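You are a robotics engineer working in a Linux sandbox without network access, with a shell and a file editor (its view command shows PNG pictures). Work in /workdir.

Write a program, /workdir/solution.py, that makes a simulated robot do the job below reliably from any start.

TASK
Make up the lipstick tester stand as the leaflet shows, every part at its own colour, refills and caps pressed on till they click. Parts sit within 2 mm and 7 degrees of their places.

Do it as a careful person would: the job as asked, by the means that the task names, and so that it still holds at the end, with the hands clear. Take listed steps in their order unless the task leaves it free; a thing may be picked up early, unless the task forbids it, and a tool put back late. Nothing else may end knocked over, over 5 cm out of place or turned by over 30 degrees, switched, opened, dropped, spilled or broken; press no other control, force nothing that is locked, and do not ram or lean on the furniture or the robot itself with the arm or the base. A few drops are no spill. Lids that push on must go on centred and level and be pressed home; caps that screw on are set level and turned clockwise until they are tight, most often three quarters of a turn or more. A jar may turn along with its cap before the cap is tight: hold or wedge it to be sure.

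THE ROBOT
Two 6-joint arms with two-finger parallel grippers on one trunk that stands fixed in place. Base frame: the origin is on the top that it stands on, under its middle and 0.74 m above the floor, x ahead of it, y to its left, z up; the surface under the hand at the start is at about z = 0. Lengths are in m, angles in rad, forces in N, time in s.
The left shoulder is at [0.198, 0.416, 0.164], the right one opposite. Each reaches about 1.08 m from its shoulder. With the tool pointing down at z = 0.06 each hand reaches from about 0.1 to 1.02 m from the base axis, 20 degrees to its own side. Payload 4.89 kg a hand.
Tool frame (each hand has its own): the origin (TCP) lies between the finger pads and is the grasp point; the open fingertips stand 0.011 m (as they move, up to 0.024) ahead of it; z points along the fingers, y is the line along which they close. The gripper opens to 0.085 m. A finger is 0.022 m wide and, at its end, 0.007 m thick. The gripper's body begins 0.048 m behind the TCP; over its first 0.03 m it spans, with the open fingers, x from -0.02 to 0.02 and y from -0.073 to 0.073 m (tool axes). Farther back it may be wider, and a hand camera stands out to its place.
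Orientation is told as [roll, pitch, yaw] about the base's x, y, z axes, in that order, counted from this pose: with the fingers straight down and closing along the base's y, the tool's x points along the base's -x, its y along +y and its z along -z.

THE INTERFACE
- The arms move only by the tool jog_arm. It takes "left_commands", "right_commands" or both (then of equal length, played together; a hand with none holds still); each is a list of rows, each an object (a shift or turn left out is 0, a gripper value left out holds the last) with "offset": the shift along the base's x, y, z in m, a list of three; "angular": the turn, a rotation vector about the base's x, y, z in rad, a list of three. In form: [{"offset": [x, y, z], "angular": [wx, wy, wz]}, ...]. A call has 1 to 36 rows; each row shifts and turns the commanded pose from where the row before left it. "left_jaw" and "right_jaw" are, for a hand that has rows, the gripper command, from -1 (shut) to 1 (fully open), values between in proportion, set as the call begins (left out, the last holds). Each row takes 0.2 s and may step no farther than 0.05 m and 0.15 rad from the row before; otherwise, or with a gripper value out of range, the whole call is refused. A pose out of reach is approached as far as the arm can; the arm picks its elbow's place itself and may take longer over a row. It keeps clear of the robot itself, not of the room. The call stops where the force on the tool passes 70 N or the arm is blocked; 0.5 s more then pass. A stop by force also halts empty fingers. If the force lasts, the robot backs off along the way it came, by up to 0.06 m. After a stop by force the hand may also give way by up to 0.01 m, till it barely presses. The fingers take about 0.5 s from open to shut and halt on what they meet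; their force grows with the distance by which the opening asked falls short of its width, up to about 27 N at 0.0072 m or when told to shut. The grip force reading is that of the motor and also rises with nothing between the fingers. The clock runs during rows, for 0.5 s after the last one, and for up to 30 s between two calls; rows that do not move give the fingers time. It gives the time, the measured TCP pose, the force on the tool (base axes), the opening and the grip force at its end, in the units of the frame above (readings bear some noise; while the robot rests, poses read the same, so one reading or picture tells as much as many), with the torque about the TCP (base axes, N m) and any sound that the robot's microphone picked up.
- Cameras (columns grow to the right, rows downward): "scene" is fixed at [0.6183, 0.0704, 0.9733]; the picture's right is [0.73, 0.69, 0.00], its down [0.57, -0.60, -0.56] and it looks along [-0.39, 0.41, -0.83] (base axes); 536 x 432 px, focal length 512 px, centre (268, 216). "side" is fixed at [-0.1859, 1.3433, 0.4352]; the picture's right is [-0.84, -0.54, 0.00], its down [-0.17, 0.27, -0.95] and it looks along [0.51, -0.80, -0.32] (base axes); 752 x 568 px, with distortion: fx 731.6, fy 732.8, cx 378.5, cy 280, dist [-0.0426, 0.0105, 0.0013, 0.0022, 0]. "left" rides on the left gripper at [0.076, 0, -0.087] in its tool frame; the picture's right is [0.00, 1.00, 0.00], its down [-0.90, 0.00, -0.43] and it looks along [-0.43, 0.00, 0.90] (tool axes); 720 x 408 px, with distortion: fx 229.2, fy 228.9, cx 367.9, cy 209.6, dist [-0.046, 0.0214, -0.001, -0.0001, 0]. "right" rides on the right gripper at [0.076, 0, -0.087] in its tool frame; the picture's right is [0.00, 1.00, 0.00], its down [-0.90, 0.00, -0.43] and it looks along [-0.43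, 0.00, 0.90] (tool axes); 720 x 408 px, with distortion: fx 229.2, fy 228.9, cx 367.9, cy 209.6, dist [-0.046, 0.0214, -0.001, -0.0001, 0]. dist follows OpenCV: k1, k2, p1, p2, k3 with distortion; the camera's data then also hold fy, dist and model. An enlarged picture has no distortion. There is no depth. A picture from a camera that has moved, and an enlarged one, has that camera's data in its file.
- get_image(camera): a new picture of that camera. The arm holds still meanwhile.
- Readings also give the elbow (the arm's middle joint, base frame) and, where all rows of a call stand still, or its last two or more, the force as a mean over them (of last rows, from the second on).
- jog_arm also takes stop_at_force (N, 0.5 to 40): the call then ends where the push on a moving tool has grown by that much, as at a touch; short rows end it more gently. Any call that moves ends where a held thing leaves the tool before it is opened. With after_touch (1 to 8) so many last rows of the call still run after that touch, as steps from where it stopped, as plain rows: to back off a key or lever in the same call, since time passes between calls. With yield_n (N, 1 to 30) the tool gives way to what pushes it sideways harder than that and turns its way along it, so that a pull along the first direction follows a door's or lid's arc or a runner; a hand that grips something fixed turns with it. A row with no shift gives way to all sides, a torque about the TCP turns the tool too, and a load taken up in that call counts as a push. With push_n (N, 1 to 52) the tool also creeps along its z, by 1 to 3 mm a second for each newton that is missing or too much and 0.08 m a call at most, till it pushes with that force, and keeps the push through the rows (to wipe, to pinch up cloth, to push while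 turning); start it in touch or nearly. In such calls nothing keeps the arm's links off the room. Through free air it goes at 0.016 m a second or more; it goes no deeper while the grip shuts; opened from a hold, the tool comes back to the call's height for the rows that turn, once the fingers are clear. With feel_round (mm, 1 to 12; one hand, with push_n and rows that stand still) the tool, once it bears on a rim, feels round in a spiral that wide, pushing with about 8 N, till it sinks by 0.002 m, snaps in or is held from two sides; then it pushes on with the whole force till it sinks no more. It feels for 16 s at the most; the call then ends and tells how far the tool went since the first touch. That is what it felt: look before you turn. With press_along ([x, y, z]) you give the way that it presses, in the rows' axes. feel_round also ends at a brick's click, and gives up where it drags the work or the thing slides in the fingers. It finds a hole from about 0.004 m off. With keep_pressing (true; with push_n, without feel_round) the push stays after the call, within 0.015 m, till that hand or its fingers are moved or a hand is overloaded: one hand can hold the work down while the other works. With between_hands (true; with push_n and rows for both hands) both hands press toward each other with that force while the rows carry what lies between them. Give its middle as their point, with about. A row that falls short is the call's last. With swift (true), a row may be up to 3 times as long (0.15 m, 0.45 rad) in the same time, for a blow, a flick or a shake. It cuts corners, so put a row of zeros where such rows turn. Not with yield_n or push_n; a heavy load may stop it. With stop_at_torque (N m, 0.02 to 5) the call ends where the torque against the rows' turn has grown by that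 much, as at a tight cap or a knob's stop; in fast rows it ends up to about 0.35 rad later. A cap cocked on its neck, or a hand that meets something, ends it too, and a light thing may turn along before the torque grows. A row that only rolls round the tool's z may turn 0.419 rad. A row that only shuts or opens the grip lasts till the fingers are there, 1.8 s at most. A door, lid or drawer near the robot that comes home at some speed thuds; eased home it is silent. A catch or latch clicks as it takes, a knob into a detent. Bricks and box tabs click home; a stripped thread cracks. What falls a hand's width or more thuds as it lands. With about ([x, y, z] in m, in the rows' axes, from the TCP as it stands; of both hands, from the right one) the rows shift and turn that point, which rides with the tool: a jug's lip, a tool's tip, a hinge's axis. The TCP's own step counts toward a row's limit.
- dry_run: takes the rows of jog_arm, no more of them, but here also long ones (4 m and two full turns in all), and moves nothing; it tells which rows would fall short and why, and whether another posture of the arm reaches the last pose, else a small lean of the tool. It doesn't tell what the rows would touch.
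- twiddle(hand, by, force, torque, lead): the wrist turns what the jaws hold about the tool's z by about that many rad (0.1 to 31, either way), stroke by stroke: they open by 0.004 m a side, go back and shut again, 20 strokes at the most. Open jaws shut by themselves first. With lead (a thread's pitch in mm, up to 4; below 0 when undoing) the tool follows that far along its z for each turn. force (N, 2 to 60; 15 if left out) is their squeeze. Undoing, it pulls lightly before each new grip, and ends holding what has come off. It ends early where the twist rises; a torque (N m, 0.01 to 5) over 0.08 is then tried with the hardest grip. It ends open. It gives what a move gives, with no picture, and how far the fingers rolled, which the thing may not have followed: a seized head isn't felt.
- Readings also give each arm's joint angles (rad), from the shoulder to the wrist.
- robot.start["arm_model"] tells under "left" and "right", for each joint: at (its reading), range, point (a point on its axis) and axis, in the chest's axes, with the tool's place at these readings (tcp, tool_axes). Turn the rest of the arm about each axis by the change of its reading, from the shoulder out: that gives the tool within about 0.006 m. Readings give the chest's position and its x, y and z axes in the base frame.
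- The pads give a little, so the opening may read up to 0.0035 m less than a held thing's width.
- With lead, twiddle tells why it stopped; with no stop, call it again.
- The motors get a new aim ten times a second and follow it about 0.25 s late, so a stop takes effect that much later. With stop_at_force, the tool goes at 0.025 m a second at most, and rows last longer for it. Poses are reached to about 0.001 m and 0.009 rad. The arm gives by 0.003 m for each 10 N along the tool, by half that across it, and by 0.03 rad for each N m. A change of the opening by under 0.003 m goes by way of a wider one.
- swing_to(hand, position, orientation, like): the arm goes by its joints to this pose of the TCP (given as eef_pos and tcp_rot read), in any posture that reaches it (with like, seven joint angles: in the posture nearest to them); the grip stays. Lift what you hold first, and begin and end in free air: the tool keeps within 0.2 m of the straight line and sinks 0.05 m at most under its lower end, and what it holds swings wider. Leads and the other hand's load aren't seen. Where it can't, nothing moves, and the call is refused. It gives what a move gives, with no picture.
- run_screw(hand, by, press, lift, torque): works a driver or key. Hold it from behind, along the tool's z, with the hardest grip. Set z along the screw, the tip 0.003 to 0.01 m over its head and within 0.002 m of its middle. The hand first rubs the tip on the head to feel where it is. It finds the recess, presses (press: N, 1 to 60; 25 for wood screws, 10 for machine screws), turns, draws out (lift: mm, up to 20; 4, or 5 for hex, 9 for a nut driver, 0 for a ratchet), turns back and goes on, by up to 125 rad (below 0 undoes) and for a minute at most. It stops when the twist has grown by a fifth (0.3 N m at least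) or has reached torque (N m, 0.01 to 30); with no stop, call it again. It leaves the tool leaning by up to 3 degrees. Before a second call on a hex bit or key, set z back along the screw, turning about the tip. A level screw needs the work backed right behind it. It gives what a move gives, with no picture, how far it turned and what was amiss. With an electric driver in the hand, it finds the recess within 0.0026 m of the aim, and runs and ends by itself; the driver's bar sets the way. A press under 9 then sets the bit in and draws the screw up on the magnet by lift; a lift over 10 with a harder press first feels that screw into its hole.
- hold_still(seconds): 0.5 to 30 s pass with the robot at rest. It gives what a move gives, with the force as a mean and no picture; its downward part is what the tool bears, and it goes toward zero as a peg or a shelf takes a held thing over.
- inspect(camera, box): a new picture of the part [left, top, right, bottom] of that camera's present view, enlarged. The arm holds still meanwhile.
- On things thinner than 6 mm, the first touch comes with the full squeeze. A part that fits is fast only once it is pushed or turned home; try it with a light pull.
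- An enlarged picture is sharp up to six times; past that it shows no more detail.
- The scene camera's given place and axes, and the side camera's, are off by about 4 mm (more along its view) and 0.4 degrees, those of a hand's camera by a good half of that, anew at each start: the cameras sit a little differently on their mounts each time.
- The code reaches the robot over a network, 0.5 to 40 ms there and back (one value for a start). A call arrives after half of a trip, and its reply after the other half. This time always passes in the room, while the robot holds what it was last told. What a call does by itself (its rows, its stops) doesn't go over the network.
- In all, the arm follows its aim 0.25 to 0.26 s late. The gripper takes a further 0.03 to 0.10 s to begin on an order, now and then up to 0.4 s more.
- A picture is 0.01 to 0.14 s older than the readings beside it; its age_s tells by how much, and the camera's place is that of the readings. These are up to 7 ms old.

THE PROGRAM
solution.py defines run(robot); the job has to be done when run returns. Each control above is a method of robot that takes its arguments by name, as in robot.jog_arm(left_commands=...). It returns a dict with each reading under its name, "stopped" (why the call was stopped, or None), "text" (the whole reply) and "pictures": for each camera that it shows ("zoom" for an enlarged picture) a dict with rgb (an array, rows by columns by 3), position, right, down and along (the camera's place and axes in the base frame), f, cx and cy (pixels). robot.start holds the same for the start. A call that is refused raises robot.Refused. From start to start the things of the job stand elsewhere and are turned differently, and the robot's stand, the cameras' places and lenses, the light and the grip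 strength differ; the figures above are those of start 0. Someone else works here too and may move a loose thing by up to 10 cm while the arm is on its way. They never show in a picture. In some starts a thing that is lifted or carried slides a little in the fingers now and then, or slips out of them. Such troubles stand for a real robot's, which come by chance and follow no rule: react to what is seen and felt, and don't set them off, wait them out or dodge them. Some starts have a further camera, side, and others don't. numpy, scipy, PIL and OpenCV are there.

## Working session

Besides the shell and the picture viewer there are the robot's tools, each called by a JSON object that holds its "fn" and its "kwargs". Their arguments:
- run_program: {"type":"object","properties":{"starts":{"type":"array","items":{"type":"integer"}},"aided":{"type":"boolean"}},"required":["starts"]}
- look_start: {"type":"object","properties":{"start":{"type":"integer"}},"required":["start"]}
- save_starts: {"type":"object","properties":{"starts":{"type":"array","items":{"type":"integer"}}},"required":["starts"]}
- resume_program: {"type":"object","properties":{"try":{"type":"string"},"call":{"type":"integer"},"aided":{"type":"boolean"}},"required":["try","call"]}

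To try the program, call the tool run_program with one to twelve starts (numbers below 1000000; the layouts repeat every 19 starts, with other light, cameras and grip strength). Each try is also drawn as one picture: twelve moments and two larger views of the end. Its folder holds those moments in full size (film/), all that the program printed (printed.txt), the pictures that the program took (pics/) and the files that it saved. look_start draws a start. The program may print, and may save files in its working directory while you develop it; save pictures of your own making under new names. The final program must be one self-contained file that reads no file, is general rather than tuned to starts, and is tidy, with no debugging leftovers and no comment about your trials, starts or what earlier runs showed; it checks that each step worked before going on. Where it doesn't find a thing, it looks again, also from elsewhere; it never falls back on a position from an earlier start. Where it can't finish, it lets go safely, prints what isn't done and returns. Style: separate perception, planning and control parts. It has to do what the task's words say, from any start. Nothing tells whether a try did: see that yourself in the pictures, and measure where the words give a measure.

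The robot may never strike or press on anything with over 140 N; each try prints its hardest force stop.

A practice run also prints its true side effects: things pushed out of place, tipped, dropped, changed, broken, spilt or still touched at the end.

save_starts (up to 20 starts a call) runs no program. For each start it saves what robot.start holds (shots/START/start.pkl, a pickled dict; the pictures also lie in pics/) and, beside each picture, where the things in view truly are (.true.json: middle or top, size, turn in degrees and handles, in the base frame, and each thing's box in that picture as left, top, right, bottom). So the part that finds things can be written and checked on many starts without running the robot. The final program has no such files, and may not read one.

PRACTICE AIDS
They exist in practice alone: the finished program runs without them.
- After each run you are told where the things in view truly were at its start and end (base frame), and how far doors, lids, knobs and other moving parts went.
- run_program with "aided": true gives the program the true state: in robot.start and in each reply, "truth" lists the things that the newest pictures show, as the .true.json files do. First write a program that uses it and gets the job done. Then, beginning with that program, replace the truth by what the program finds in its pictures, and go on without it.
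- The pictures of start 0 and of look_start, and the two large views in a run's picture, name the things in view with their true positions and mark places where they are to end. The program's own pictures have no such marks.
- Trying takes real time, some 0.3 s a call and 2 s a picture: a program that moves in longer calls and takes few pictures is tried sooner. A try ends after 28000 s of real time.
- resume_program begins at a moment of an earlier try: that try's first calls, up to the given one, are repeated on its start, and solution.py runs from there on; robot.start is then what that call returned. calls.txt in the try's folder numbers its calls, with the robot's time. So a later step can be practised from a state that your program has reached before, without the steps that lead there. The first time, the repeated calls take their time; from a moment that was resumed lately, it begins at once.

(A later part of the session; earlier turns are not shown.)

```bash
cd /workdir && cat src/g_hand.py src/h_job.py
```

```text
# ======================================================================================
# Control
# ======================================================================================

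FAST, GENTLE, SLOW, CREEP = 0.045, 0.02, 0.005, 0.001
PARKED = np.array([0.5, 0.0, 1.05, 2.62, np.pi / 2])


class Trouble(Exception):
    """A step did not go as planned; the robot has to look again."""


class Hand:
    """One arm with its gripper and its camera."""

    def __init__(self, robot, name):
        self.robot, self.name, self.arm = robot, name, Arm(name, robot.start)
        self.reply, self.clicked = robot.start, False
        self.aim = self.pose
        self.camera = Camera(robot.start["pictures"][name], self.pose)

    @property
    def pose(self):
        return frame(self.reply[self.name + "_eef_pos"], Rotation.from_euler("xyz", self.reply[self.name + "_tcp_rot"]).as_matrix() @ DOWN)

    @property
    def q(self):
        return np.array(self.reply[self.name + "_joint angles"])[Arm.JOINTS]

    @property
    def opening(self):
        return self.reply[self.name + "_gripper_width"]

    @property
    def force(self):
        return np.array(self.reply[self.name + "_force"])

    def play(self, rows, **options):
        """Runs rows of jog_arm; tells whether they ran to their end."""
        for first in range(0, len(rows), 36):
            self.reply = self.robot.jog_arm(**{self.name + "_commands": rows[first:first + 36]}, **options)
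            self.clicked |= any(sound in str(self.reply.get("heard")) for sound in ("snap", "click"))
            if self.reply["stopped"] or any("out of reach" in key for key in self.reply):
                self.aim = self.pose
                return False
        return True

    def rows_along(self, path, step):
        """Rows of even length that lead from the present aim through the poses of a path."""
        poses = np.concatenate([self.aim[None], path])
        shifts, turns = np.diff(origin(poses), axis=0), rotvec(axes(poses[1:]) @ np.swapaxes(axes(poses[:-1]), 1, 2))
        done = np.r_[0, np.cumsum(np.maximum(norm(shifts) / step, norm(turns) / min(0.14, 0.03 + 4 * step)) + 1e-9)]
        at = np.interp(np.linspace(0, done[-1], int(done[-1]) + 2), done, np.arange(len(poses)))
        leg = np.minimum(at.astype(int), len(path) - 1)
        share = (at - leg)[:, None]
        places, rotations = origin(poses[leg]) + share * shifts[leg], turn(share * turns[leg]) @ axes(poses[leg])
        self.aim = path[-1]
        return [{"offset": shift.tolist(), "angular": spin.tolist()}
                for shift, spin in zip(np.diff(places, axis=0), rotvec(rotations[1:] @ np.swapaxes(rotations[:-1], 1, 2)))]

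    def travel(self, legs):
        """Moves through free air: gently on the legs up and down, fast across."""
        rows = []
        for k, leg in enumerate(legs):
            rows += self.rows_along(leg, FAST if k == 1 else GENTLE) + [{}]
        if not self.play(rows) or norm(origin(self.pose) - origin(legs[-1][-1])) > 0.012:
            self.aim = self.pose
            raise Trouble("the arm did not get where it was sent")

    def swing(self, *goals):
        """Moves through free air by the joints."""
        stops = self.arm.joints(np.array([self.aim, *goals]))
        path = self.arm.links(np.concatenate([np.linspace(a, b, 30)[1:] for a, b in zip(stops, stops[1:])]))["pose"]
        return self.play(self.rows_along(path, FAST) + [{}])

    def shift_to(self, goal, step, **options):
        """Moves straight to a pose, and learns from where the tool ends how it follows its aim."""
        arrived = self.play(self.rows_along(goal[None], step), **options)
        if arrived and step <= SLOW and norm(origin(self.pose) - origin(goal)) < 0.003:
            self.aim = frame(origin(goal) + 0.3 * (origin(self.pose) - origin(goal)), axes(self.pose))
        return arrived

    def set_opening(self, opening):
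        self.play([{}, {}], **{self.name + "_jaw": float(np.clip(2 * opening / FULL_OPENING - 1, -1, 1))})

    def view(self, points=None):
        """A new picture: the whole one, or enlarged round some points of the room."""
        if points is None:
            picture = self.robot.get_image(camera=self.name)["pictures"][self.name]
        else:
            picture = self.robot.inspect(camera=self.name, box=self.box_round(points))["pictures"]["zoom"]
        return View(picture, self.pose, self.opening, self.camera)

    def box_round(self, points):
        picture = self.robot.start["pictures"][self.name]
        size = np.array(picture["rgb"].shape[1::-1])
        inside = carry(np.linalg.inv(self.pose), points) - CAMERA_EYE
        seen = inside @ self.camera.mount
        pixels = picture["f"] * seen[:, :2] / np.maximum(seen[:, 2:], 0.02) + (picture["cx"], picture["cy"])
        low, high = np.clip(pixels.min(0) - 14, 0, size), np.clip(pixels.max(0) + 14, 0, size)
        half = size / 2 * np.clip(((high - low) / size).max(), 0.33, 0.95)
        middle = np.clip((low + high) / 2, half, size - half)
        return [int(v) for v in np.r_[middle - half, middle + half]]


SURVEY_RINGS = ((0.30, 0.24, np.linspace(110, -85, 8)), (0.48, 0.30, np.linspace(-72, 75, 7)))
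FAR_RING = (0.70, 0.30, (-48, -62))
MOUTH = {"case": STAND_TOP, "refill": 0.048, "cap": 0.092, "sign": STAND_TOP}
STEPS = [[(kind, colour) for colour in COLOURS] for kind in ("case", "refill", "cap")] + [[("sign", "")]]
TRIES = 7


class Job:
    """The steps of the leaflet, each checked by eye and by feel."""

    def __init__(self, robot):
        self.hand, self.idle = Hand(robot, "left"), Hand(robot, "right")
        self.scene, self.others = None, TRUNK
        self.held, self.in_hand = None, None

    # ----- Looking

    def park_idle_arm(self):
        """Raises the right arm out of the left one's way."""
        last = np.r_[PARKED, self.idle.q[5]]
        first = np.r_[self.idle.q[0], last[1:3], last[2] + 0.6, last[4:]]
        self.idle.swing(*self.idle.arm.links(np.array([first, last]))["pose"])
        self.others = TRUNK + self.idle.arm.capsules(self.idle.q)

    def ring_views(self, ring, views):
        """Views from a circle round the arm's base, where earlier views show the table under it."""
        reach, height, azimuths = ring
        taken = []
        for azimuth in np.radians(azimuths):
            pose = survey_pose(self.hand.arm.base, reach, azimuth, height)
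            below = origin(pose) * (1, 1, 0) + circle(0.08, 12)
            if views and max(view.sample("table", below).mean() for view in views) < 0.2:
                continue
            if self.scene:
                self.go(pose)
            else:
                self.hand.swing(pose)
            taken.append(self.hand.view())
        return taken

    def first_survey(self):
        """Finds the stand, the parts and the clutter, and calibrates the camera on the stand."""
        views = self.ring_views(SURVEY_RINGS[0], [])
        self.hand.camera.balance(views)
        views += self.ring_views(SURVEY_RINGS[1], views)
        stand, colours = find_stand(views)
        if not stand:
            views += self.ring_views(FAR_RING, views)
            stand, colours = find_stand(views)
        if not stand:
            raise Trouble("the stand is not to be seen")
        stand = calibrate(self.hand.camera, stand, best_views(views, stand.middle, 6))
        self.scene = survey_scene(views, stand, colours, [self.hand.arm.base, self.idle.arm.base])
        if any(key not in self.scene.loose or norm((self.scene.loose[key].middle - self.hand.arm.base)[:2]) > 0.56
               for step in STEPS for key in step):
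            views += self.ring_views(FAR_RING, views)
            self.scene = survey_scene(views, stand, colours, [self.hand.arm.base, self.idle.arm.base])
        close = self.views_of(stand, 3, 0.17, zoom=True)
        if all(see_stand(view, self.scene) for view in close):
            self.scene.stand = calibrate(self.hand.camera, stand, close + best_views(views, stand.middle, 3))

    def views_of(self, thing, count, height, zoom=False):
        """Views of a thing from several sides."""
        views = []
        for pose in self.planner().viewpoints(thing.middle, self.hand.opening, self.hand.q, count, height, self.load()):
            self.go(pose)
            views.append(self.hand.view(thing.corners if zoom else None))
        return views

    def search(self, key):
        """Looks for a loose part: first round where it was, then all over the table."""
        last = self.scene.loose.get(key)
        for everywhere in (False, True) if last else (True,):
            views = [view for ring in SURVEY_RINGS for view in self.ring_views(ring, self.scene.views)] if everywhere else self.views_of(last, 4, 0.2)
            self.scene.stand = locate_stand(views, self.scene) or self.scene.stand
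            found = [find_sign(views)] if key[0] == "sign" else find_parts(views, self.scene.fixtures(), self.scene.supports())
            found = [part for part in found if part and part.score > (0.25 if everywhere else 0.35)]
            self.scene.note([part for part in found if part.key == key or part.score > 0.45])
            if self.scene.loose.get(key) is not last:
                return
        raise Trouble("a part is not to be seen")

    def find_stand_again(self):
        for count in (1, 3):
            stand = locate_stand(self.views_of(self.scene.stand, count, 0.24), self.scene)
            if stand:
                self.scene.stand = stand
                return
        raise Trouble("the stand is not to be seen")

    # ----- Moving

    def planner(self, key=None):
        return Planner(self.hand.arm, self.others, self.scene, key or (self.held.key if self.held else None))

    @property
    def carried(self):
        """The held part where it is now."""
        return replace(self.held, pose=self.hand.pose @ self.in_hand)

    def load(self):
        return load_points(self.carried, self.hand.pose) if self.held else None

    def go(self, goal):
        legs = self.planner().route(self.hand.aim, goal, self.hand.opening, self.load())
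        if legs is None:
            raise Trouble("there is no free way")
        self.hand.travel(legs)
        self.check_grip()

    def check_grip(self):
        if self.held and not -0.004 < self.hand.opening - WIDTH[self.held.kind] < 0.011 or self.held and self.hand.opening < 0.0015:
            raise Trouble("the part is not in the fingers")

    def take(self, key):
        """Picks a loose part up; tells whether it can go home in this hold."""
        hand, part = self.hand, self.scene.loose[key]
        plan = self.planner(key).transfer(part, hand.q)[1]
        for _ in range(4):
            if plan is None:
                raise Trouble("there is no way to take the part")
            pose, hold, direct = plan
            if abs(hand.opening - hold.opening) > 0.002:
                hand.set_opening(hold.opening)
            self.go(backed(pose, HOVER))
            seen = see_loose(part, hand.view(None if key[0] == "sign" else part.corners), self.scene)
            if seen is None:
                raise Trouble("the part is not where it was")
            self.scene.note([seen])
            if norm(seen.middle - part.middle) < 0.005 and norm(rotvec(axes(seen.pose) @ axes(part.pose).T)) < 0.15:
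                break
            part = seen
            plan = self.planner(key).transfer(part, hand.q)[1]
        else:
            raise Trouble("the part does not hold still")
        pose = seen.pose @ np.linalg.inv(part.pose) @ pose
        hand.shift_to(backed(pose, HOVER - 0.01), SLOW)
        if not hand.shift_to(backed(pose, 0.008), SLOW, stop_at_force=4) or not hand.shift_to(pose, 2 * CREEP, stop_at_force=4):
            if norm(origin(hand.pose) - origin(pose)) > 0.004:
                raise Trouble("the fingers met something")
        hand.set_opening(0)
        self.held, self.in_hand = seen, np.linalg.inv(hand.pose) @ clamped(seen, hand.pose).pose
        self.check_grip()
        hand.shift_to(shifted(hand.aim, rise(seen) * Z), SLOW)
        self.check_grip()
        self.look_at_held(hand.view(self.carried.corners), seen.tilt < 0.01)
        return direct

    def look_at_held(self, view, sure=True):
        seen = see_held(self.carried, view, sure)
        if seen is None:
            raise Trouble("the part is not seen in the fingers")
        self.in_hand = np.linalg.inv(view.tool) @ seen.pose

    def let_go(self, lift):
        """Opens the fingers a little and draws them straight up."""
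        self.scene.loose[self.held.key] = self.carried
        self.hand.set_opening(max(self.hand.opening, WIDTH[self.held.kind]) + AJAR)
        self.held = None
        self.hand.shift_to(shifted(self.hand.aim, 0.015 * Z), SLOW)
        self.hand.shift_to(shifted(self.hand.aim, (lift - 0.015) * Z), GENTLE)

    def set_down(self):
        """Stands or lays the held part on a free spot of the table."""
        cost, goal = self.planner().setting_down(self.carried, np.linalg.inv(self.in_hand), self.hand.q)
        if not np.isfinite(cost):
            raise Trouble("there is no room to put the part down")
        self.go(shifted(goal, 0.04 * Z) @ np.linalg.inv(self.in_hand))
        self.look_at_held(self.hand.view(self.carried.corners))
        pose = goal @ np.linalg.inv(self.in_hand)
        self.hand.shift_to(shifted(pose, 0.008 * Z), SLOW, stop_at_force=3)
        self.hand.shift_to(shifted(pose, -0.004 * Z), CREEP, stop_at_force=2)
        part = replace(self.held, pose=goal)
        self.let_go(0.04)
        self.scene.note([part])

    def line_up(self):
        """Brings the held part just over its seat; gives the tool's pose with the part home."""
        kind, key = self.held.kind, self.held.key
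        goal, height = None, SAFE_HEIGHT
        for _ in range(8):
            hold = np.linalg.inv(self.in_hand)
            if goal is None:
                cost, goal = self.planner().fitting(self.held, hold, self.hand.q)
                if not np.isfinite(cost):
                    raise Trouble("the part cannot go home in this hold")
            pose = shifted(goal, (height - SEAT[kind]) * Z) @ hold
            if norm(origin(pose) - origin(self.hand.aim)) > 0.1 or height == SAFE_HEIGHT:
                self.go(pose)
            else:
                self.hand.shift_to(frame(origin(pose) * (1, 1, 0) + origin(self.hand.aim)[2] * Z, axes(pose)), SLOW)
                self.hand.shift_to(pose, 2 * SLOW)
            self.check_grip()
            view = self.hand.view(np.concatenate([self.carried.corners, swatch_middles(self.scene.stand.pose)]))
            self.look_at_held(view)
            stand = see_stand(view, self.scene, self.carried)
            if stand is None:
                self.find_stand_again()
                goal, height = None, SAFE_HEIGHT
                continue
            self.scene.stand = stand
            goal = nearest_like(self.scene.seat(*key), self.carried.pose)
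            change = np.linalg.inv(pose) @ shifted(goal, (height - SEAT[kind]) * Z) @ np.linalg.inv(self.in_hand)
            if norm(origin(change)) > 0.006 or norm(rotvec(axes(change))) > 0.08:
                goal, height = None, SAFE_HEIGHT
            elif height == SAFE_HEIGHT:
                height = MOUTH[kind] + 0.008
            else:
                return goal @ np.linalg.inv(self.in_hand)
        raise Trouble("the part does not line up")

    def press_home(self, home):
        """Lowers the held part into its seat and presses; tells whether it went home."""
        hand, kind = self.hand, self.held.kind
        hand.shift_to(shifted(home, (MOUTH[kind] + 0.003 - SEAT[kind]) * Z), 2 * CREEP)
        hand.clicked, free = False, hand.force
        for limit in (5, 7, 9, 11, 13, 15):
            hand.shift_to(shifted(home, -0.006 * Z), CREEP, stop_at_force=limit)
            self.check_grip()
            short = origin(hand.pose)[2] - origin(home)[2]
            if short < 0.0015 and (hand.clicked or kind in ("case", "sign")):
                return True
            home = shifted(home, 0.0002 * (hand.force - free) * (1, 1, 0))
        return False

    def fit(self):
        """Presses the held part home, lets go, and sees that it stays there."""
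        key, kind = self.held.key, self.held.kind
        self.press_home(self.line_up())
        self.let_go(SAFE_HEIGHT - SEAT[kind] - 0.03 if kind != "cap" else 0.05)
        seat = self.scene.seat(*key)
        view = self.hand.view(np.concatenate([seat.corners, swatch_middles(self.scene.stand.pose)]))
        self.scene.seated.add(key)
        self.scene.stand = see_stand(view, self.scene) or self.scene.stand
        above = see_seated(key, view, self.scene)
        if above is None or above > 0.002:
            self.scene.seated.remove(key)
            raise Trouble("the part is not home")
        del self.scene.loose[key]

    def recover(self):
        """Gets the hand free and empty after a trouble."""
        if self.held:
            try:
                self.check_grip()
                self.set_down()
            except Trouble:
                self.scene.loose[self.held.key] = self.carried
                self.held = None
        self.hand.set_opening(max(self.hand.opening, 0.03))

    def bring_home(self, key):
        lost = key not in self.scene.loose
        for _ in range(TRIES):
            try:
                if lost:
                    self.search(key)
                lost = False
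                if not self.take(key):
                    self.set_down()
                    continue
                self.fit()
                return
            except Trouble as trouble:
                self.why = str(trouble)
                self.recover()
                lost = True

    def work(self):
        self.park_idle_arm()
        self.first_survey()
        for step in STEPS:
            for key in sorted(step, key=lambda key: norm((self.scene.seat(*key).middle - self.hand.arm.base)[:2])):
                self.bring_home(key)
            if not self.scene.seated.issuperset(step):
                return


def run(robot):
    job = Job(robot)
    try:
        job.work()
    except Trouble as trouble:
        print("Stopped:", trouble)
    undone = [" ".join(key[::-1]).strip() for step in STEPS for key in step if not job.scene or key not in job.scene.seated]
    print("Not done: " + ", ".join(undone) if undone else "The tester stand is made up.")
```

```bash
cd /workdir && cat src/a_base.py src/b_things.py
```

```text
"""Makes up the lipstick tester stand: four cases, four refills, four caps and the header sign.

The file has four parts: the model of the robot and the job, perception, planning and control.
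"""
import functools
import itertools
from dataclasses import dataclass, field, replace

import cv2
import numpy as np
from scipy import ndimage
from scipy.optimize import least_squares
from scipy.spatial.transform import Rotation

# ======================================================================================
# Model: geometry, the robot and the things of the job
# ======================================================================================

X, Y, Z = np.eye(3)
DOWN = np.diag([-1.0, 1.0, -1.0])


def turn(vector):
    """Rotation matrix of a rotation vector."""
    return Rotation.from_rotvec(vector).as_matrix()


def rotvec(matrix):
    return Rotation.from_matrix(matrix).as_rotvec()


def norm(v):
    return np.linalg.norm(v, axis=-1)


def unit(v):
    return v / np.maximum(norm(v), 1e-12)[..., None]


def dot(a, b):
    return (a * b).sum(-1)


def wrap(angle, period=2 * np.pi):
    return (angle + period / 2) % period - period / 2


def heading(angle):
    """Level unit vector that points at this angle."""
    return np.stack([np.cos(angle), np.sin(angle), np.zeros_like(angle)], -1)


def bearing(v):
    return np.arctan2(v[..., 1], v[..., 0])


def frame(position=(0, 0, 0), rotation=np.eye(3)):
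    """Poses are 4 x 4 matrices; most functions also take stacks of them."""
    position, rotation = np.asarray(position, float), np.asarray(rotation, float)
    pose = np.zeros(np.broadcast_shapes(position.shape[:-1], rotation.shape[:-2]) + (4, 4))
    pose[..., :3, :3], pose[..., :3, 3], pose[..., 3, 3] = rotation, position, 1
    return pose


def origin(pose):
    return pose[..., :3, 3]


def axes(pose):
    return pose[..., :3, :3]


def shifted(pose, offset):
    return frame(origin(pose) + offset, axes(pose))


def carry(pose, points):
    """Points (n x 3) given in the frame of a pose, in the base frame."""
    return points @ np.swapaxes(axes(pose), -1, -2) + origin(pose)[..., None, :]


def between(a, b, count):
    """Poses on the straight way from a (left out) to b."""
    steps = np.arange(1, count + 1)[:, None] / count
    return frame(origin(a) + steps * (origin(b) - origin(a)), turn(steps * rotvec(axes(b) @ axes(a).T)) @ axes(a))


def segment_distance(points, a, b):
    along = np.clip(dot(points - a, b - a) / dot(b - a, b - a), 0, 1)
    return norm(points - a - along[..., None] * (b - a))


def pointing_down(position, yaw):
    """Tool pose with the fingers straight down and the camera looking toward this heading."""
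    return frame(position, turn(np.multiply.outer(yaw, Z)) @ DOWN)


def square(half_x, half_y, x=0.0, y=0.0):
    return np.array([(x + a * half_x, y + b * half_y, 0) for a, b in ((1, 1), (-1, 1), (-1, -1), (1, -1))])


def circle(radius, corners=32):
    return radius * heading(np.arange(corners) * 2 * np.pi / corners)


class Prism:
    """A convex ring drawn up along z, with the paint of its side and of its ends."""

    def __init__(self, ring, low, high, side=None, ends=None):
        self.ring, self.low, self.high, self.side, self.ends = ring, low, high, side, ends
        self.points = np.concatenate([ring + low * Z, ring + high * Z])
        self.outward = unit(np.cross(np.roll(ring, -1, 0) - ring, Z))
        self.normals, self.bounds = np.r_[self.outward, [-Z, Z]], np.r_[dot(self.outward, ring), -low, high]

    def skin(self, spacing):
        """Points spread over the surface."""
        rim = np.concatenate([np.linspace(a, b, int(norm(b - a) / spacing) + 1, endpoint=False)
                              for a, b in zip(self.ring, np.roll(self.ring, -1, 0))])
        levels = np.linspace(self.low, self.high, int((self.high - self.low) / spacing) + 2)
        return np.concatenate([rim + z * Z for z in levels] + [(rim[::2] + self.ring.mean(0)) / 2 + self.high * Z])

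    def hides(self, eye, points, margin):
        """Whether the solid, grown by a margin, stands between the eye and each point."""
        start, end = self.normals @ eye - self.bounds - margin, points @ self.normals.T - self.bounds - margin
        share = start / np.where(start == end, 1e-12, start - end)
        enter = np.where(start > 0, np.where(end < 0, share, 2), 0).max(1)
        leave = np.where(end > 0, np.where(start < 0, share, -1), 1).min(1)
        return enter < leave

    def edges(self, eye):
        """The edges that face the eye: start, end, a direction into the painted face (or 0) and its paint."""
        ring, ahead = self.ring, np.roll(self.ring, -1, 0)
        facing = (dot(eye - ring, self.outward) > 0) & bool(self.side)
        found = []
        for level, up in ((self.high, 1), (self.low, -1)):
            end_seen = bool(self.ends) and up * (eye[2] - level) > 0
            for k in np.flatnonzero(facing | end_seen):
                inward = 0 * Z if facing[k] and end_seen else -up * Z if facing[k] else -self.outward[k]
                found.append((ring[k] + level * Z, ahead[k] + level * Z, inward))
        for k in np.flatnonzero(facing != np.roll(facing, 1)):
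            found.append((ring[k] + self.low * Z, ring[k] + self.high * Z, unit(ring.mean(0) - ring[k])))
        return np.array(found).reshape(-1, 3, 3)


FULL_OPENING = 0.085
PAD_HALF_WIDTH = 0.011
CAMERA_EYE = np.array([0.076, 0, -0.087])


def tip_reach(opening):
    """How far the fingertips stand ahead of the TCP."""
    return np.sqrt(0.0571 ** 2 - (opening / 2 - 0.0049) ** 2) - 0.0329 + 0.0094 * opening


def hand_solids(opening):
    """The camera, the gripper's body and its fingers in the tool frame."""
    tip, half = tip_reach(opening), opening / 2
    solids = [Prism(square(0.016, 0.014, 0.082), -0.118, -0.083), Prism(circle(0.040, 12), -0.16, -0.078),
              Prism(square(0.015, 0.069), -0.092, -0.078), Prism(square(0.0105, 0.02, -0.0455), -0.12, -0.085)]
    for side in (-1, 1):
        for width, inner, outer, back, front in ((0.011, half, half + 0.008, tip - 0.010, tip),
                                                 (0.011, half, half + 0.015, tip - 0.036, tip - 0.010),
                                                 (0.018, half + 0.004, half + 0.030, tip - 0.052, tip - 0.036),
                                                 (0.020, 0, min(0.073, half + 0.05), -0.078, tip - 0.060)):
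            solids.append(Prism(square(width, (outer - inner) / 2, 0, side * (outer + inner) / 2), back, front))
    return solids


class Arm:
    """Kinematics of one arm, and how far its hand keeps from the robot's own body."""

    JOINTS = [0, 1, 3, 4, 5, 6]

    def __init__(self, name, start):
        model, chest = start["arm_model"][name], np.array(start["chest position"])
        points = np.array(model["point"])[self.JOINTS] + chest
        spins = np.array(model["axis"])[self.JOINTS]
        self.limits = np.array(model["range"])[self.JOINTS]
        self.sense, self.base = np.sign(spins[0, 2]), points[0]
        side = self.sense * spins[1]
        self.shoulder_out, self.elbow_out, self.wrist_out = (points[[1, 2, 4]] - points[0]) @ side
        self.upper, self.fore = (norm(v - (v @ side) * side) for v in np.diff(points[1:4], axis=0))
        to_tool = np.array(model["tcp"]) + chest - points[4]
        self.wrist, self.tool = abs(to_tool @ spins[4]), to_tool @ np.array(model["tool_axes"])[2]

    def joints(self, pose):
        """Inverse kinematics with the elbow up; NaN where the pose is out of reach."""
        ahead = pose[..., :3, 2]
        flange = origin(pose) - self.tool * ahead - self.base
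        with np.errstate(invalid="ignore"):
            swing = bearing(flange) - self.sense * np.arcsin(self.wrist_out / norm(flange[..., :2]))
            out, across = heading(swing), heading(swing + np.pi / 2)
            link = unit(np.cross(ahead, across))
            wrist = flange - self.wrist * link
            far, high = dot(wrist, out), wrist[..., 2]
            elbow = np.arccos((far ** 2 + high ** 2 - self.upper ** 2 - self.fore ** 2) / (2 * self.upper * self.fore))
        lift = np.arctan2(far, high) - np.arctan2(self.fore * np.sin(elbow), self.upper + self.fore * np.cos(elbow))
        pitch = wrap(lift + elbow - np.arctan2(-link[..., 2], dot(link, out)) - 1.8) + 1.8
        lean = wrap(np.pi / 2 - np.arctan2(self.sense * dot(ahead, across), dot(ahead, np.cross(across, link))))
        back = -pose[..., :3, 0]
        roll = -self.sense * np.arctan2(dot(back, np.cross(link, ahead)), dot(back, link))
        return np.stack([self.sense * wrap(swing), lift, elbow, pitch, lean, roll], -1)

    def links(self, q):
        """Forward kinematics: the tool's pose and the corner points of the arm."""
        swing = self.sense * q[..., 0]
        out, across = heading(swing), heading(swing + np.pi / 2)
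        side = self.sense * across
        lift, bend, pitch, lean, roll = (a[..., None] for a in (
            q[..., 1], q[..., 1] + q[..., 2], q[..., 1] + q[..., 2] - q[..., 3], q[..., 4] - np.pi / 2, -self.sense * q[..., 5]))
        upper = self.upper * (np.cos(lift) * Z + np.sin(lift) * out)
        elbow = self.base + self.elbow_out * side + upper
        wrist1 = elbow + self.fore * (np.cos(bend) * Z + np.sin(bend) * out)
        wrist2 = wrist1 + (self.wrist_out - self.elbow_out) * side
        link = np.cos(pitch) * out - np.sin(pitch) * Z
        ahead = np.cos(lean) * np.cross(across, link) - np.sin(lean) * side
        first = -np.cos(roll) * link - np.sin(roll) * np.cross(link, ahead)
        flange = wrist2 + self.wrist * link
        pose = frame(flange + self.tool * ahead, np.stack([first, np.cross(ahead, first), ahead], -1))
        return dict(pose=pose, side=side, shoulder=self.base + self.shoulder_out * side, upper=upper,
                    elbow=elbow, wrist1=wrist1, wrist2=wrist2, flange=flange)

    def capsules(self, q):
        """The arm as capsules (end, end, radius), from its foot to the hand's body."""
        k = self.links(q)
        base, shoulder, side = self.base + 0 * k["side"], k["shoulder"], k["side"]
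        foot = base * (1, 1, 0)
        return [(foot - 0.01 * Z, foot + 0.044 * Z, 0.092),
                (foot + 0.063 * Z, base + 0.02 * Z, 0.0863),
                (shoulder - 0.1 * side, shoulder + 0.02 * side, 0.0687),
                (shoulder, shoulder + 0.4 * k["upper"], 0.089),
                (shoulder, shoulder + k["upper"], 0.07),
                (shoulder + k["upper"], k["elbow"], 0.07),
                (k["elbow"], k["wrist1"], 0.055),
                (k["wrist1"] - 0.02 * side, k["wrist2"], 0.055),
                (k["wrist2"], k["flange"], 0.055),
                (k["flange"], origin(k["pose"]) - 0.03 * k["pose"][..., :3, 2], 0.08)]

    def clearance(self, q, opening, others=()):
        """Least gap from the hand and wrist to the arm's root and to other capsules; -1 beyond the joints' range."""
        k = self.links(q)
        tip, half = tip_reach(opening), opening / 2
        balls = [(0.0788, 0, -0.1052, 0.0201)] + [(0, 0, z, 0.0551) for z in (-0.1, -0.14, -0.18, -0.22)]
        for s in (-1, 1):
            balls += [(0, s * (half - 0.0028), tip + 0.0035, 0.0024), (0, s * (half + 0.0024), tip - 0.0161, 0.0135),
                      (0, s * (half + 0.0134), tip - 0.0579, 0.0221), (0, s * 0.0398, -0.0797, 0.0289)]
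        balls = np.array(balls)
        link = unit(k["flange"] - k["wrist2"])
        wrist = [k["wrist2"] + d * link for d in (-0.02, 0.02, 0.06, 0.1)] + [k["wrist1"] + d * k["side"] for d in (-0.02, 0.03, 0.08)]
        centres = np.concatenate([carry(k["pose"], balls[:, :3]), np.stack(wrist, -2)], -2)
        radii = np.r_[balls[:, 3], [0.0337] * 4, [0.0527] * 3]
        gaps = [(segment_distance(centres, a[..., None, :], b[..., None, :]) - radii).min(-1) - r
                for a, b, r in self.capsules(q)[:4] + list(others)]
        forearm = np.stack([k["elbow"] + d * (k["wrist1"] - k["elbow"]) for d in np.linspace(0, 1, 7)], -2)
        gaps += [segment_distance(forearm, a, b).min(-1) - r - 0.05 for a, b, r in others]
        within = ((q > self.limits[:, 0] + 0.04) & (q < self.limits[:, 1] - 0.04)).all(-1) & (q[..., 2] > 0.3)
        return np.where(within, np.min(gaps, 0), -1.0)


TRUNK = [(0.0 * Z, 0.2 * Z - 0.03 * X, 0.07), (0.2 * Z - 0.045 * X, 0.8 * Z - 0.225 * X, 0.055)]


COLOURS = ("red", "orange", "pink", "purple")
PITCH, SWATCH_Y, WELL_Y, SLOT_Y = 0.046, -0.038, -0.012, 0.036
STAND_TOP, WELL_FLOOR = 0.026, 0.012
HEIGHT = {"stand": STAND_TOP, "case": 0.036, "refill": 0.063, "cap": 0.048, "sign": 0.100, "holder": 0.018, "rack": 0.028}
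SEAT = {"case": WELL_FLOOR, "refill": 0.028, "cap": 0.050, "sign": WELL_FLOOR}
WIDTH = {"case": 0.022, "refill": 0.016, "cap": 0.021, "sign": 0.004}
SIGN_FOOT, RACK_FLOOR = 0.005, 0.008


def slot_x(index):
    return (index - 1.5) * PITCH


# The things as convex solids, from the foot up. A thing's frame lies in the middle of its foot.
SHAPES = {
    "case": [Prism(square(0.011, 0.011), 0, 0.036, "colour", "colour")],
    "refill": [Prism(circle(0.0075), 0, 0.020, "gold", "gold"), Prism(circle(0.0105), 0.020, 0.022, "gold", "gold"),
               Prism(circle(0.008), 0.022, 0.041, "gold", "gold"), Prism(circle(0.0061), 0.041, 0.059, "colour")],
    "cap": [Prism(circle(0.0105), 0, 0.044, "clear"), Prism(circle(0.0097), 0.044, 0.048, "colour")],
    "sign": [Prism(square(0.070, 0.002), 0, 0.100, "pale", "pale")],
    "holder": [Prism(square(0.078, 0.022), 0, 0.018, "brown", "brown")],
    "rack": [Prism(square(0.048, 0.048), 0, 0.028, "pale", "pale")],
    "stand": [Prism(square(0.100, 0.050), 0, STAND_TOP, "clear", "clear")],
}

# The solids and painted faces whose edges show sharply in a close picture.
OUTLINES = {
    "case": [Prism(square(0.011, 0.011), 0.0004, 0.0348, "colour", "colour")],
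    "refill": [Prism(circle(0.0076), 0.0015, 0.020, "gold", "gold"), *SHAPES["refill"][1:3], Prism(circle(0.0061), 0.0425, 0.059, "colour")],
    "cap": [Prism(circle(0.0106), -0.0003, 0.0406, "clear"), Prism(circle(0.0107), 0.0406, 0.0455, "colour"),
            Prism(circle(0.0091), 0.048, 0.048, None, "colour")],
    "sign": SHAPES["sign"],
    "rack": SHAPES["rack"],
    "stand": [Prism(square(0.012, 0.007, slot_x(k), SWATCH_Y), STAND_TOP, STAND_TOP, None, "any") for k in range(4)]
             + [Prism(square(0.100, 0.050), STAND_TOP, STAND_TOP, None, "clear")],
}


@dataclass(eq=False)
class Thing:
    kind: str
    colour: str
    pose: np.ndarray
    score: float = 0.0

    @property
    def name(self):
        return f"{self.colour} {self.kind}".strip()

    @property
    def key(self):
        return self.kind, self.colour

    @property
    def middle(self):
        return origin(self.pose) + self.pose[:3, 2] * HEIGHT[self.kind] / 2

    @property
    def tilt(self):
        return np.arccos(np.clip(self.pose[2, 2], -1, 1))

    @property
    def corners(self):
        return carry(self.pose, np.concatenate([solid.points for solid in SHAPES[self.kind]]))

    @property
    def ends(self):
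        return origin(self.pose), 2 * self.middle - origin(self.pose)

    def contains(self, point, margin):
        inside = carry(np.linalg.inv(self.pose), point[None])[0]
        return any((solid.normals @ inside - solid.bounds).max() < margin for solid in SHAPES[self.kind])

    def hides(self, eye, points, margin):
        inside = carry(np.linalg.inv(self.pose), np.r_[eye[None], points])
        return np.any([solid.hides(inside[0], inside[1:], margin) for solid in SHAPES[self.kind]], 0)


def standing(position, yaw=0.0):
    return frame(position, turn(np.multiply.outer(yaw, Z)))


def along(foot, axis):
    """Pose of a thing with its axis this way and its y level."""
    across = unit(np.cross(Z, axis)) if abs(axis[2]) < 0.9999 else Y
    return frame(foot, np.stack([np.cross(across, axis), across, axis], -1))
```

```bash
cd /workdir && cat src/c_see.py
```

```text
# ======================================================================================
# Perception
# ======================================================================================

WOOD = np.exp([0.17, 0.0, -0.29])


def ramp(x, start, end):
    return np.clip((x - start) / (end - start), 0, 1)


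def band(x, low, high, soft):
    return ramp(x, low - soft, low + soft) * ramp(x, high + soft, high - soft)


class Camera:
    """The hand camera: its seat on the tool and its colour balance, both learnt from its pictures."""

    def __init__(self, picture, tool):
        self.told = self.offset = given_axes(picture).T @ (picture["position"] - origin(tool))
        self.mount, self.twist = axes(tool).T @ given_axes(picture), np.zeros(3)
        self.gain = np.ones(3, np.float32) / 120

    def balance(self, views):
        """Scales the channels so that the wooden table gets one fixed colour."""
        pixels = np.concatenate([v.rgb[:v.rgb.shape[0] // 2:3, ::3].reshape(-1, 3) for v in views]) + 1.0
        warmth = np.log(pixels[:, 0] / pixels[:, 2])
        wood = (warmth > 0.2) & (pixels.sum(1) > 150)
        for _ in range(3):
            wood = (abs(warmth - np.median(warmth[wood])) < 0.12) & (pixels.sum(1) > 150)
        self.gain = np.float32(WOOD / np.median(pixels[wood] / pixels[wood, 1:2], 0) / np.median(pixels[wood, 1]))
        for view in views:
            view.maps.clear()


def given_axes(picture):
    u, _, v = np.linalg.svd(np.array([picture["right"], picture["down"], picture["along"]]).T)
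    return u @ v


class View:
    """A picture of the hand camera, free of distortion, with soft maps of what each pixel shows."""

    def __init__(self, picture, tool, opening, camera):
        self.tool, self.opening, self.camera, self.given = tool, opening, camera, given_axes(picture)
        self.lens = np.array([[picture["f"], 0, picture["cx"]], [0, picture.get("fy", picture["f"]), picture["cy"]], [0, 0, 1]])
        self.rgb, self.maps = np.ascontiguousarray(picture["rgb"]), {}
        if "dist" in picture:
            self.rgb = cv2.undistort(self.rgb, self.lens, np.array(picture["dist"], float))
        self.size = np.array(self.rgb.shape[1::-1])

    @property
    def eye(self):
        return origin(self.tool) + self.given @ self.camera.offset

    @property
    def matrix(self):
        """Takes a point, counted from the eye, to homogeneous pixels."""
        return self.lens @ (self.given @ cv2.Rodrigues(self.camera.twist)[0]).T

    def project(self, points):
        p = (points - self.eye) @ self.matrix.T
        return p[..., :2] / np.maximum(p[..., 2:], 1e-3)

    def scale(self, point):
        """Pixels per metre at a point."""
        return self.lens[0, 0] / max((point - self.eye) @ self.matrix[2], 1e-3)

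    def faces(self, points):
        return ((points - self.eye) @ self.matrix[2]).min() > 0.01

    def rays(self, pixels):
        return unit(np.c_[pixels, np.ones(len(pixels))] @ np.linalg.inv(self.matrix).T)

    def on_level(self, pixels, height):
        rays = self.rays(pixels)
        return self.eye + rays * ((height - self.eye[2]) / np.minimum(rays[:, 2], -1e-3))[:, None]

    def sample(self, name, points):
        """A map's values at points of the room; 0 outside the picture."""
        pixels = self.project(points)
        return ndimage.map_coordinates(self[name], [pixels[..., 1], pixels[..., 0]], order=1)

    def behind_hand(self, points):
        to_tool = np.linalg.inv(self.tool)
        eye, points = carry(to_tool, self.eye[None])[0], carry(to_tool, points)
        return np.any([solid.hides(eye, points, 0.001) for solid in hand_solids(self.opening)[1:]], 0)

    def __getitem__(self, name):
        if name not in self.maps:
            self.maps[name] = self.make(name)
        return self.maps[name]

    def make(self, name):
        if name == "balanced":
            return cv2.GaussianBlur(np.float32(self.rgb), (0, 0), 0.6) * self.camera.gain
        if name == "tones":
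            r, g, b = cv2.split(self["balanced"])
            total = r + g + b + 0.1
            return np.degrees(np.arctan2(b - g, r - g)), np.hypot(b - g, r - g) / total, total / 3
        if name == "open":
            mask = np.ones(self.rgb.shape[:2], np.float32)
            for solid in hand_solids(self.opening):
                corners = carry(self.tool, solid.points)
                if self.faces(corners):
                    cv2.fillConvexPoly(mask, cv2.convexHull(np.int32(self.project(corners))), 0)
            return mask
        if name == "light":
            return self["tones"][2]
        if name == "any":
            return np.max([self[colour] for colour in COLOURS], 0)
        hue, strength, light = self["tones"]
        return np.float32({
            "red": lambda: band(hue, -14, 7, 2) * ramp(strength, 0.17, 0.26),
            "orange": lambda: band(hue, -38, -15, 2) * ramp(strength, 0.16, 0.22),
            "pink": lambda: band(hue, -2, 26, 3) * band(strength - 0.1 * ramp(hue, 6, 10) * ramp(strength, 0.2, 0.3), 0.09, 0.27, 0.025),
            "purple": lambda: band(hue, 27, 80, 3) * ramp(strength, 0.06, 0.11),
            "gold": lambda: band(hue, -75, -40, 2) * ramp(strength, 0.15, 0.19),
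            "table": lambda: band(hue, -68, -42, 3) * band(strength, 0.075, 0.15, 0.012) * ramp(light, 0.25, 0.35),
            "grey": lambda: ramp(strength, 0.085, 0.06),
            "pale": lambda: ramp(strength, 0.08, 0.06) * ramp(light, 0.5, 0.7),
            "brown": lambda: band(hue, -44, -12, 3) * band(strength, 0.055, 0.18, 0.015) * ramp(light, 0.75, 0.6),
        }[name]())

    def patches(self, colour):
        """Middle pixels and areas of the patches of one colour."""
        key = colour + " patches"
        if key not in self.maps:
            mask = cv2.morphologyEx(np.uint8(self[colour] > 0.5), cv2.MORPH_OPEN, np.ones((3, 3), np.uint8))
            _, _, stats, middles = cv2.connectedComponentsWithStats(mask)
            keep = np.flatnonzero(stats[1:, 4] >= 12) + 1
            self.maps[key] = middles[keep], stats[keep, 4]
        return self.maps[key]


class Window:
    """The part of a view round one thing, in which its shape is drawn and held against the picture."""

    def __init__(self, view, thing, margin=0.008):
        self.view, self.scale = view, view.scale(thing.middle)
        pixels = view.project(thing.corners)
        low = np.clip(pixels.min(0) - margin * self.scale, 0, view.size - 2).astype(int)
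        high = np.clip(pixels.max(0) + margin * self.scale, low + 2, view.size).astype(int)
        self.step = max(1.0, np.sqrt(np.prod(high - low)) / 45)
        count = np.maximum((high - low) / self.step, 1).astype(int)
        xs, ys = (a + (np.arange(n) + 0.5) * (b - a) / n - 0.5 for a, b, n in zip(low, high, count))
        self.pixels = np.stack(np.meshgrid(xs, ys), -1).reshape(-1, 2)

        def cut(name):
            return cv2.resize(view[name][low[1]:high[1], low[0]:high[0]], count.tolist(), interpolation=cv2.INTER_AREA).ravel()
        self.table, self.open = cut("table"), cut("open")
        self.seen = {s.side: cut(thing.colour if s.side == "colour" else s.side) for s in SHAPES[thing.kind] if s.side != "clear"}
        self.weight = np.sqrt(np.clip(sum(self.seen.values()) + self.table, 0.2 * self.open, 1))

    def outside(self, points):
        """Signed distance of each pixel from the outline of a convex solid, in pixels."""
        hull = cv2.convexHull(np.float32(self.view.project(points)))[:, 0]
        sides = np.roll(hull, -1, 0) - hull
        normals = unit(np.stack([sides[:, 1], -sides[:, 0]], -1))
        return (self.pixels @ normals.T - dot(hull, normals)).max(1)

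    def draw(self, kind, pose, blur):
        """How much of each pixel each paint covers."""
        solids = [(carry(pose, solid.points), solid.side) for solid in SHAPES[kind]]
        solids.sort(key=lambda solid: -abs((solid[0].mean(0) - self.view.eye) @ pose[:3, 2]))
        cover = {paint: 0.0 for _, paint in solids}
        for points, paint in solids:
            inside = np.clip(0.5 - self.outside(points) / (1.5 * self.step + blur * self.scale), 0, 1)
            cover = {p: c * (1 - inside) + inside * (p == paint) for p, c in cover.items()}
        return cover

    def mismatch(self, kind, pose, blur):
        cover = self.draw(kind, pose, blur)
        terms = [self.weight * (cover[paint] - seen) * (0.6 if paint == "gold" else 1) for paint, seen in self.seen.items()]
        return np.concatenate(terms + [0.4 * self.table * cover.get("clear", 0)])

    def likeness(self, thing, whole=True):
        """About 1 where the picture shows just this thing (or its painted end) at this pose, 0 or less where it does not."""
        cover = self.draw(thing.kind, thing.pose, 0)
        seen = dict(self.seen, clear=1 - np.maximum(self.table, sum(self.seen.values())))
        end = SHAPES[thing.kind][-1]
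        filled = {paint: (c * seen[paint]).sum() / ((c * np.maximum(self.open, seen[paint])).sum() + 3) for paint, c in cover.items()}
        rim = band(self.outside(carry(thing.pose, end.points)) / self.scale, 0.0015, 0.005, 0.0005)
        spill = (rim * seen[end.side]).sum() / (rim.sum() + 3)
        return (0.3 * filled[end.side] + 0.7 * min(filled.values()) if whole else filled[end.side]) - spill

    def table_round(self, thing):
        """The share of bare table in the band round the thing's outline."""
        rim = self.outside(thing.corners) > 0.002 * self.scale
        return (rim * self.table).sum() / (rim.sum() + 3)


def nudged(thing, change):
    """The thing's pose after a shift and a turn about its middle (six numbers)."""
    spin = cv2.Rodrigues(change[3:])[0]
    return frame(thing.middle + change[:3] + spin @ (origin(thing.pose) - thing.middle), spin @ axes(thing.pose))


def freedoms(thing, names):
    """Unit moves of about a millimetre: along x, y and z, round the upright (w), and the thing's two tilts (t)."""
    arm = 0.07 if thing.kind in ("sign", "stand", "rack") else 0.025
    moves = {"x": [np.r_[X, 0 * X]], "y": [np.r_[Y, 0 * X]], "z": [np.r_[Z, 0 * X]],
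             "w": [np.r_[0 * X, Z / arm]], "t": [np.r_[0 * X, thing.pose[:3, k] / arm] for k in (0, 1)]}
    return 0.001 * np.array([move for name in names for move in moves[name]])


def fit_shape(thing, views, free, blurs=(0.004, 0.002, 0.001, 0.0, 0.0)):
    """Moves a thing until its drawn shape covers what the views show; also scores the match."""
    windows = [Window(view, thing) for view in views]
    for blur in blurs:
        moves = freedoms(thing, free) if isinstance(free, str) else free
        errors = np.array([np.concatenate([w.mismatch(thing.kind, nudged(thing, move), blur) for w in windows])
                           for move in [0 * moves[0], *(0.3 * moves)]])
        slope = (errors[1:] - errors[0]) / 0.3
        square = slope @ slope.T
        step = -np.linalg.solve(square + (0.01 * np.trace(square) / len(moves) + 1e-6) * np.eye(len(moves)), slope @ errors[0])
        thing = replace(thing, pose=nudged(thing, np.clip(1.3 * step, -4, 4) @ moves))
    scores = sorted((w.likeness(thing) for w in windows), reverse=True)
    return replace(thing, score=float(np.mean(scores[:max(2, len(scores) - 2)])))


def colour_spots(views, colour):
    """Points in the room at which patches of one colour from several views meet, each with those views."""
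    owner = np.concatenate([np.full(len(v.patches(colour)[0]), k) for k, v in enumerate(views)])
    rays = np.concatenate([v.rays(v.patches(colour)[0]) for v in views])
    eyes = np.array([v.eye for v in views])[owner]
    a, b = np.triu_indices(len(rays), 1)
    cross = np.cross(rays[a], rays[b])
    reach = dot(np.cross(eyes[b] - eyes[a], rays[b]), cross) / np.maximum(dot(cross, cross), 1e-9)
    points = eyes[a] + reach[:, None] * rays[a]
    good = (norm(cross) > 0.2) & (abs(dot(eyes[b] - eyes[a], unit(cross))) < 0.007) & (reach > 0.08) & (abs(points[:, 2] - 0.05) < 0.055)
    points, pairs = points[good], np.c_[a, b][good]
    votes = np.clip(1.5 - norm(np.cross(points[:, None] - eyes, rays)) / 0.007, 0, 1)
    unused, spots = np.ones(len(rays), bool), []
    while unused[pairs].all(1).any():
        best = np.argmax((votes @ unused) * unused[pairs].all(1))
        used = np.union1d(np.flatnonzero((votes[best] > 0.3) & unused), pairs[best])
        across = np.eye(3) - rays[used, :, None] * rays[used, None, :]
        point = np.linalg.solve(across.sum(0), np.einsum("nij,nj->i", across, eyes[used]))
        spots.append((point, sorted({views[k] for k in owner[used]}, key=lambda v: norm(v.eye - point))))
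        unused[used] = False
    return spots


def best_views(views, point, count=5):
    """The nearest views that have a free sight of a point."""
    free = [v for v in views if v.sample("open", point[None])[0] > 0.5 and (point - v.eye) @ v.matrix[2] > 0.05]
    return sorted(free, key=lambda v: -v.scale(point))[:count]


def swatch_middles(pose):
    return carry(pose, np.array([(slot_x(k), SWATCH_Y, STAND_TOP) for k in range(4)]))


def stand_likeness(poses, views, colours=None):
    """How well the views show the stand, with its row of swatches on a dark top, at each of these poses."""
    inner = np.array([square(0.008, 0.004, slot_x(k), SWATCH_Y) + STAND_TOP * Z for k in range(4)])
    gaps = np.array([(slot_x(k - 0.5), SWATCH_Y, STAND_TOP) for k in range(5)])
    top = np.array([(x, y, STAND_TOP) for x in np.linspace(-0.09, 0.09, 5) for y in (-0.01, 0.015, 0.044)])
    scores = []
    for view in views:
        swatches = np.mean([view.sample(colours[k] if colours else "any", carry(poses, inner[k])).mean(-1) for k in range(4)], 0)
        wrong = view.sample("any", carry(poses, gaps)).mean(-1) + view.sample("table", carry(poses, top)).mean(-1)
        scores.append(swatches - wrong)
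    return np.sort(scores, 0)[-4:].mean(0)


def find_stand(views, colours=None):
    """The stand, and the colours of its swatches from one end to the other."""
    poses = []
    for view in views:
        marks = [(colour, point) for colour in COLOURS for point in view.on_level(view.patches(colour)[0], STAND_TOP)]
        for (colour, a), (other, b) in itertools.permutations(marks, 2):
            steps = int(round(norm(b - a) / PITCH))
            if colour != other and 1 <= steps <= 3 and abs(norm(b - a) - steps * PITCH) < 0.004:
                for first in range(4 - steps):
                    if not colours or (colours[first], colours[first + steps]) == (colour, other):
                        poses.append(standing(a, bearing(b - a)) @ frame((-slot_x(first), -SWATCH_Y, -STAND_TOP)))
    if not poses:
        return None, colours
    scores = stand_likeness(np.array(poses), views, colours)
    stand = Thing("stand", "", poses[scores.argmax()], scores.max())
    shares = np.array([sum(v.sample(colour, swatch_middles(stand.pose)) for v in views) for colour in COLOURS])
    order = max(itertools.permutations(range(4)), key=lambda p: shares[p, range(4)].sum())
    return (stand if stand.score > 0.35 else None), colours or [COLOURS[k] for k in order]


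class Grid:
    """Square cells over a part of the table."""

    def __init__(self, low, high, cell):
        self.low, self.cell = np.array(low[:2], float), cell
        self.shape = tuple(int(n) for n in np.ceil((np.array(high[:2]) - self.low) / cell))[::-1]

    def cells(self, points):
        return (points[..., :2] - self.low) / self.cell

    def point(self, row, column):
        return np.r_[self.low + self.cell * np.array([column, row]), 0]

    def warp(self, view, image, height):
        """A view's map as it lies on the level plane at this height."""
        plane = view.matrix @ np.c_[self.cell * X, self.cell * Y, np.r_[self.low, height] - view.eye]
        warped = cv2.warpPerspective(image, plane, self.shape[::-1], flags=cv2.INTER_LINEAR | cv2.WARP_INVERSE_MAP)
        depth = plane[2, 0] * np.arange(self.shape[1]) + plane[2, 1] * np.arange(self.shape[0])[:, None] + plane[2, 2]
        return warped * (depth > 0.03)


TABLE_GRID = Grid((-0.25, -0.6), (0.85, 1.2), 0.003)


def find_sign(views):
    """The header sign: a pale upright plate in a brown holder."""
    brown = np.sort([TABLE_GRID.warp(v, v["brown"], 0.012) for v in views], 0)[-3:].mean(0)
    smooth = cv2.GaussianBlur(np.float32(brown), (0, 0), 7)
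    peaks = np.argwhere((smooth == ndimage.maximum_filter(smooth, 25)) & (smooth > 0.1))
    plate = np.array([(x, 0, z) for x in np.linspace(-0.064, 0.064, 5) for z in (0.03, 0.06, 0.092)])
    ledge = np.array([(x, y, 0.012) for x in np.linspace(-0.068, 0.068, 5) for y in (-0.012, 0.012)])
    signs = []
    for peak in sorted(peaks, key=lambda p: -smooth[tuple(p)])[:6]:
        centre = TABLE_GRID.point(*peak)
        near = best_views(views, centre + 0.05 * Z, 6)
        if len(near) < 2:
            continue
        yaw, far, aside = (a.ravel() for a in np.meshgrid(np.radians(np.arange(0, 180, 4)), np.linspace(-0.05, 0.05, 11), np.linspace(-0.016, 0.016, 9)))
        poses = standing(centre + SIGN_FOOT * Z + far[:, None] * heading(yaw) + aside[:, None] * heading(yaw + np.pi / 2), yaw)
        pale = np.mean([(v.sample("pale", carry(poses, plate)) - v.sample("table", carry(poses, plate))).mean(1) for v in near], 0)
        held = np.mean([v.sample("brown", carry(poses, ledge)).mean(1) for v in near], 0)
        best = np.argmax(pale + 2 * held)
        sign = fit_shape(Thing("sign", "", poses[best]), near, "xyw")
        signs.append(replace(sign, score=min(sign.score, 2 * held[best])))
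    return max((sign for sign in signs if sign.score > 0.15), key=lambda sign: sign.score, default=None)
```

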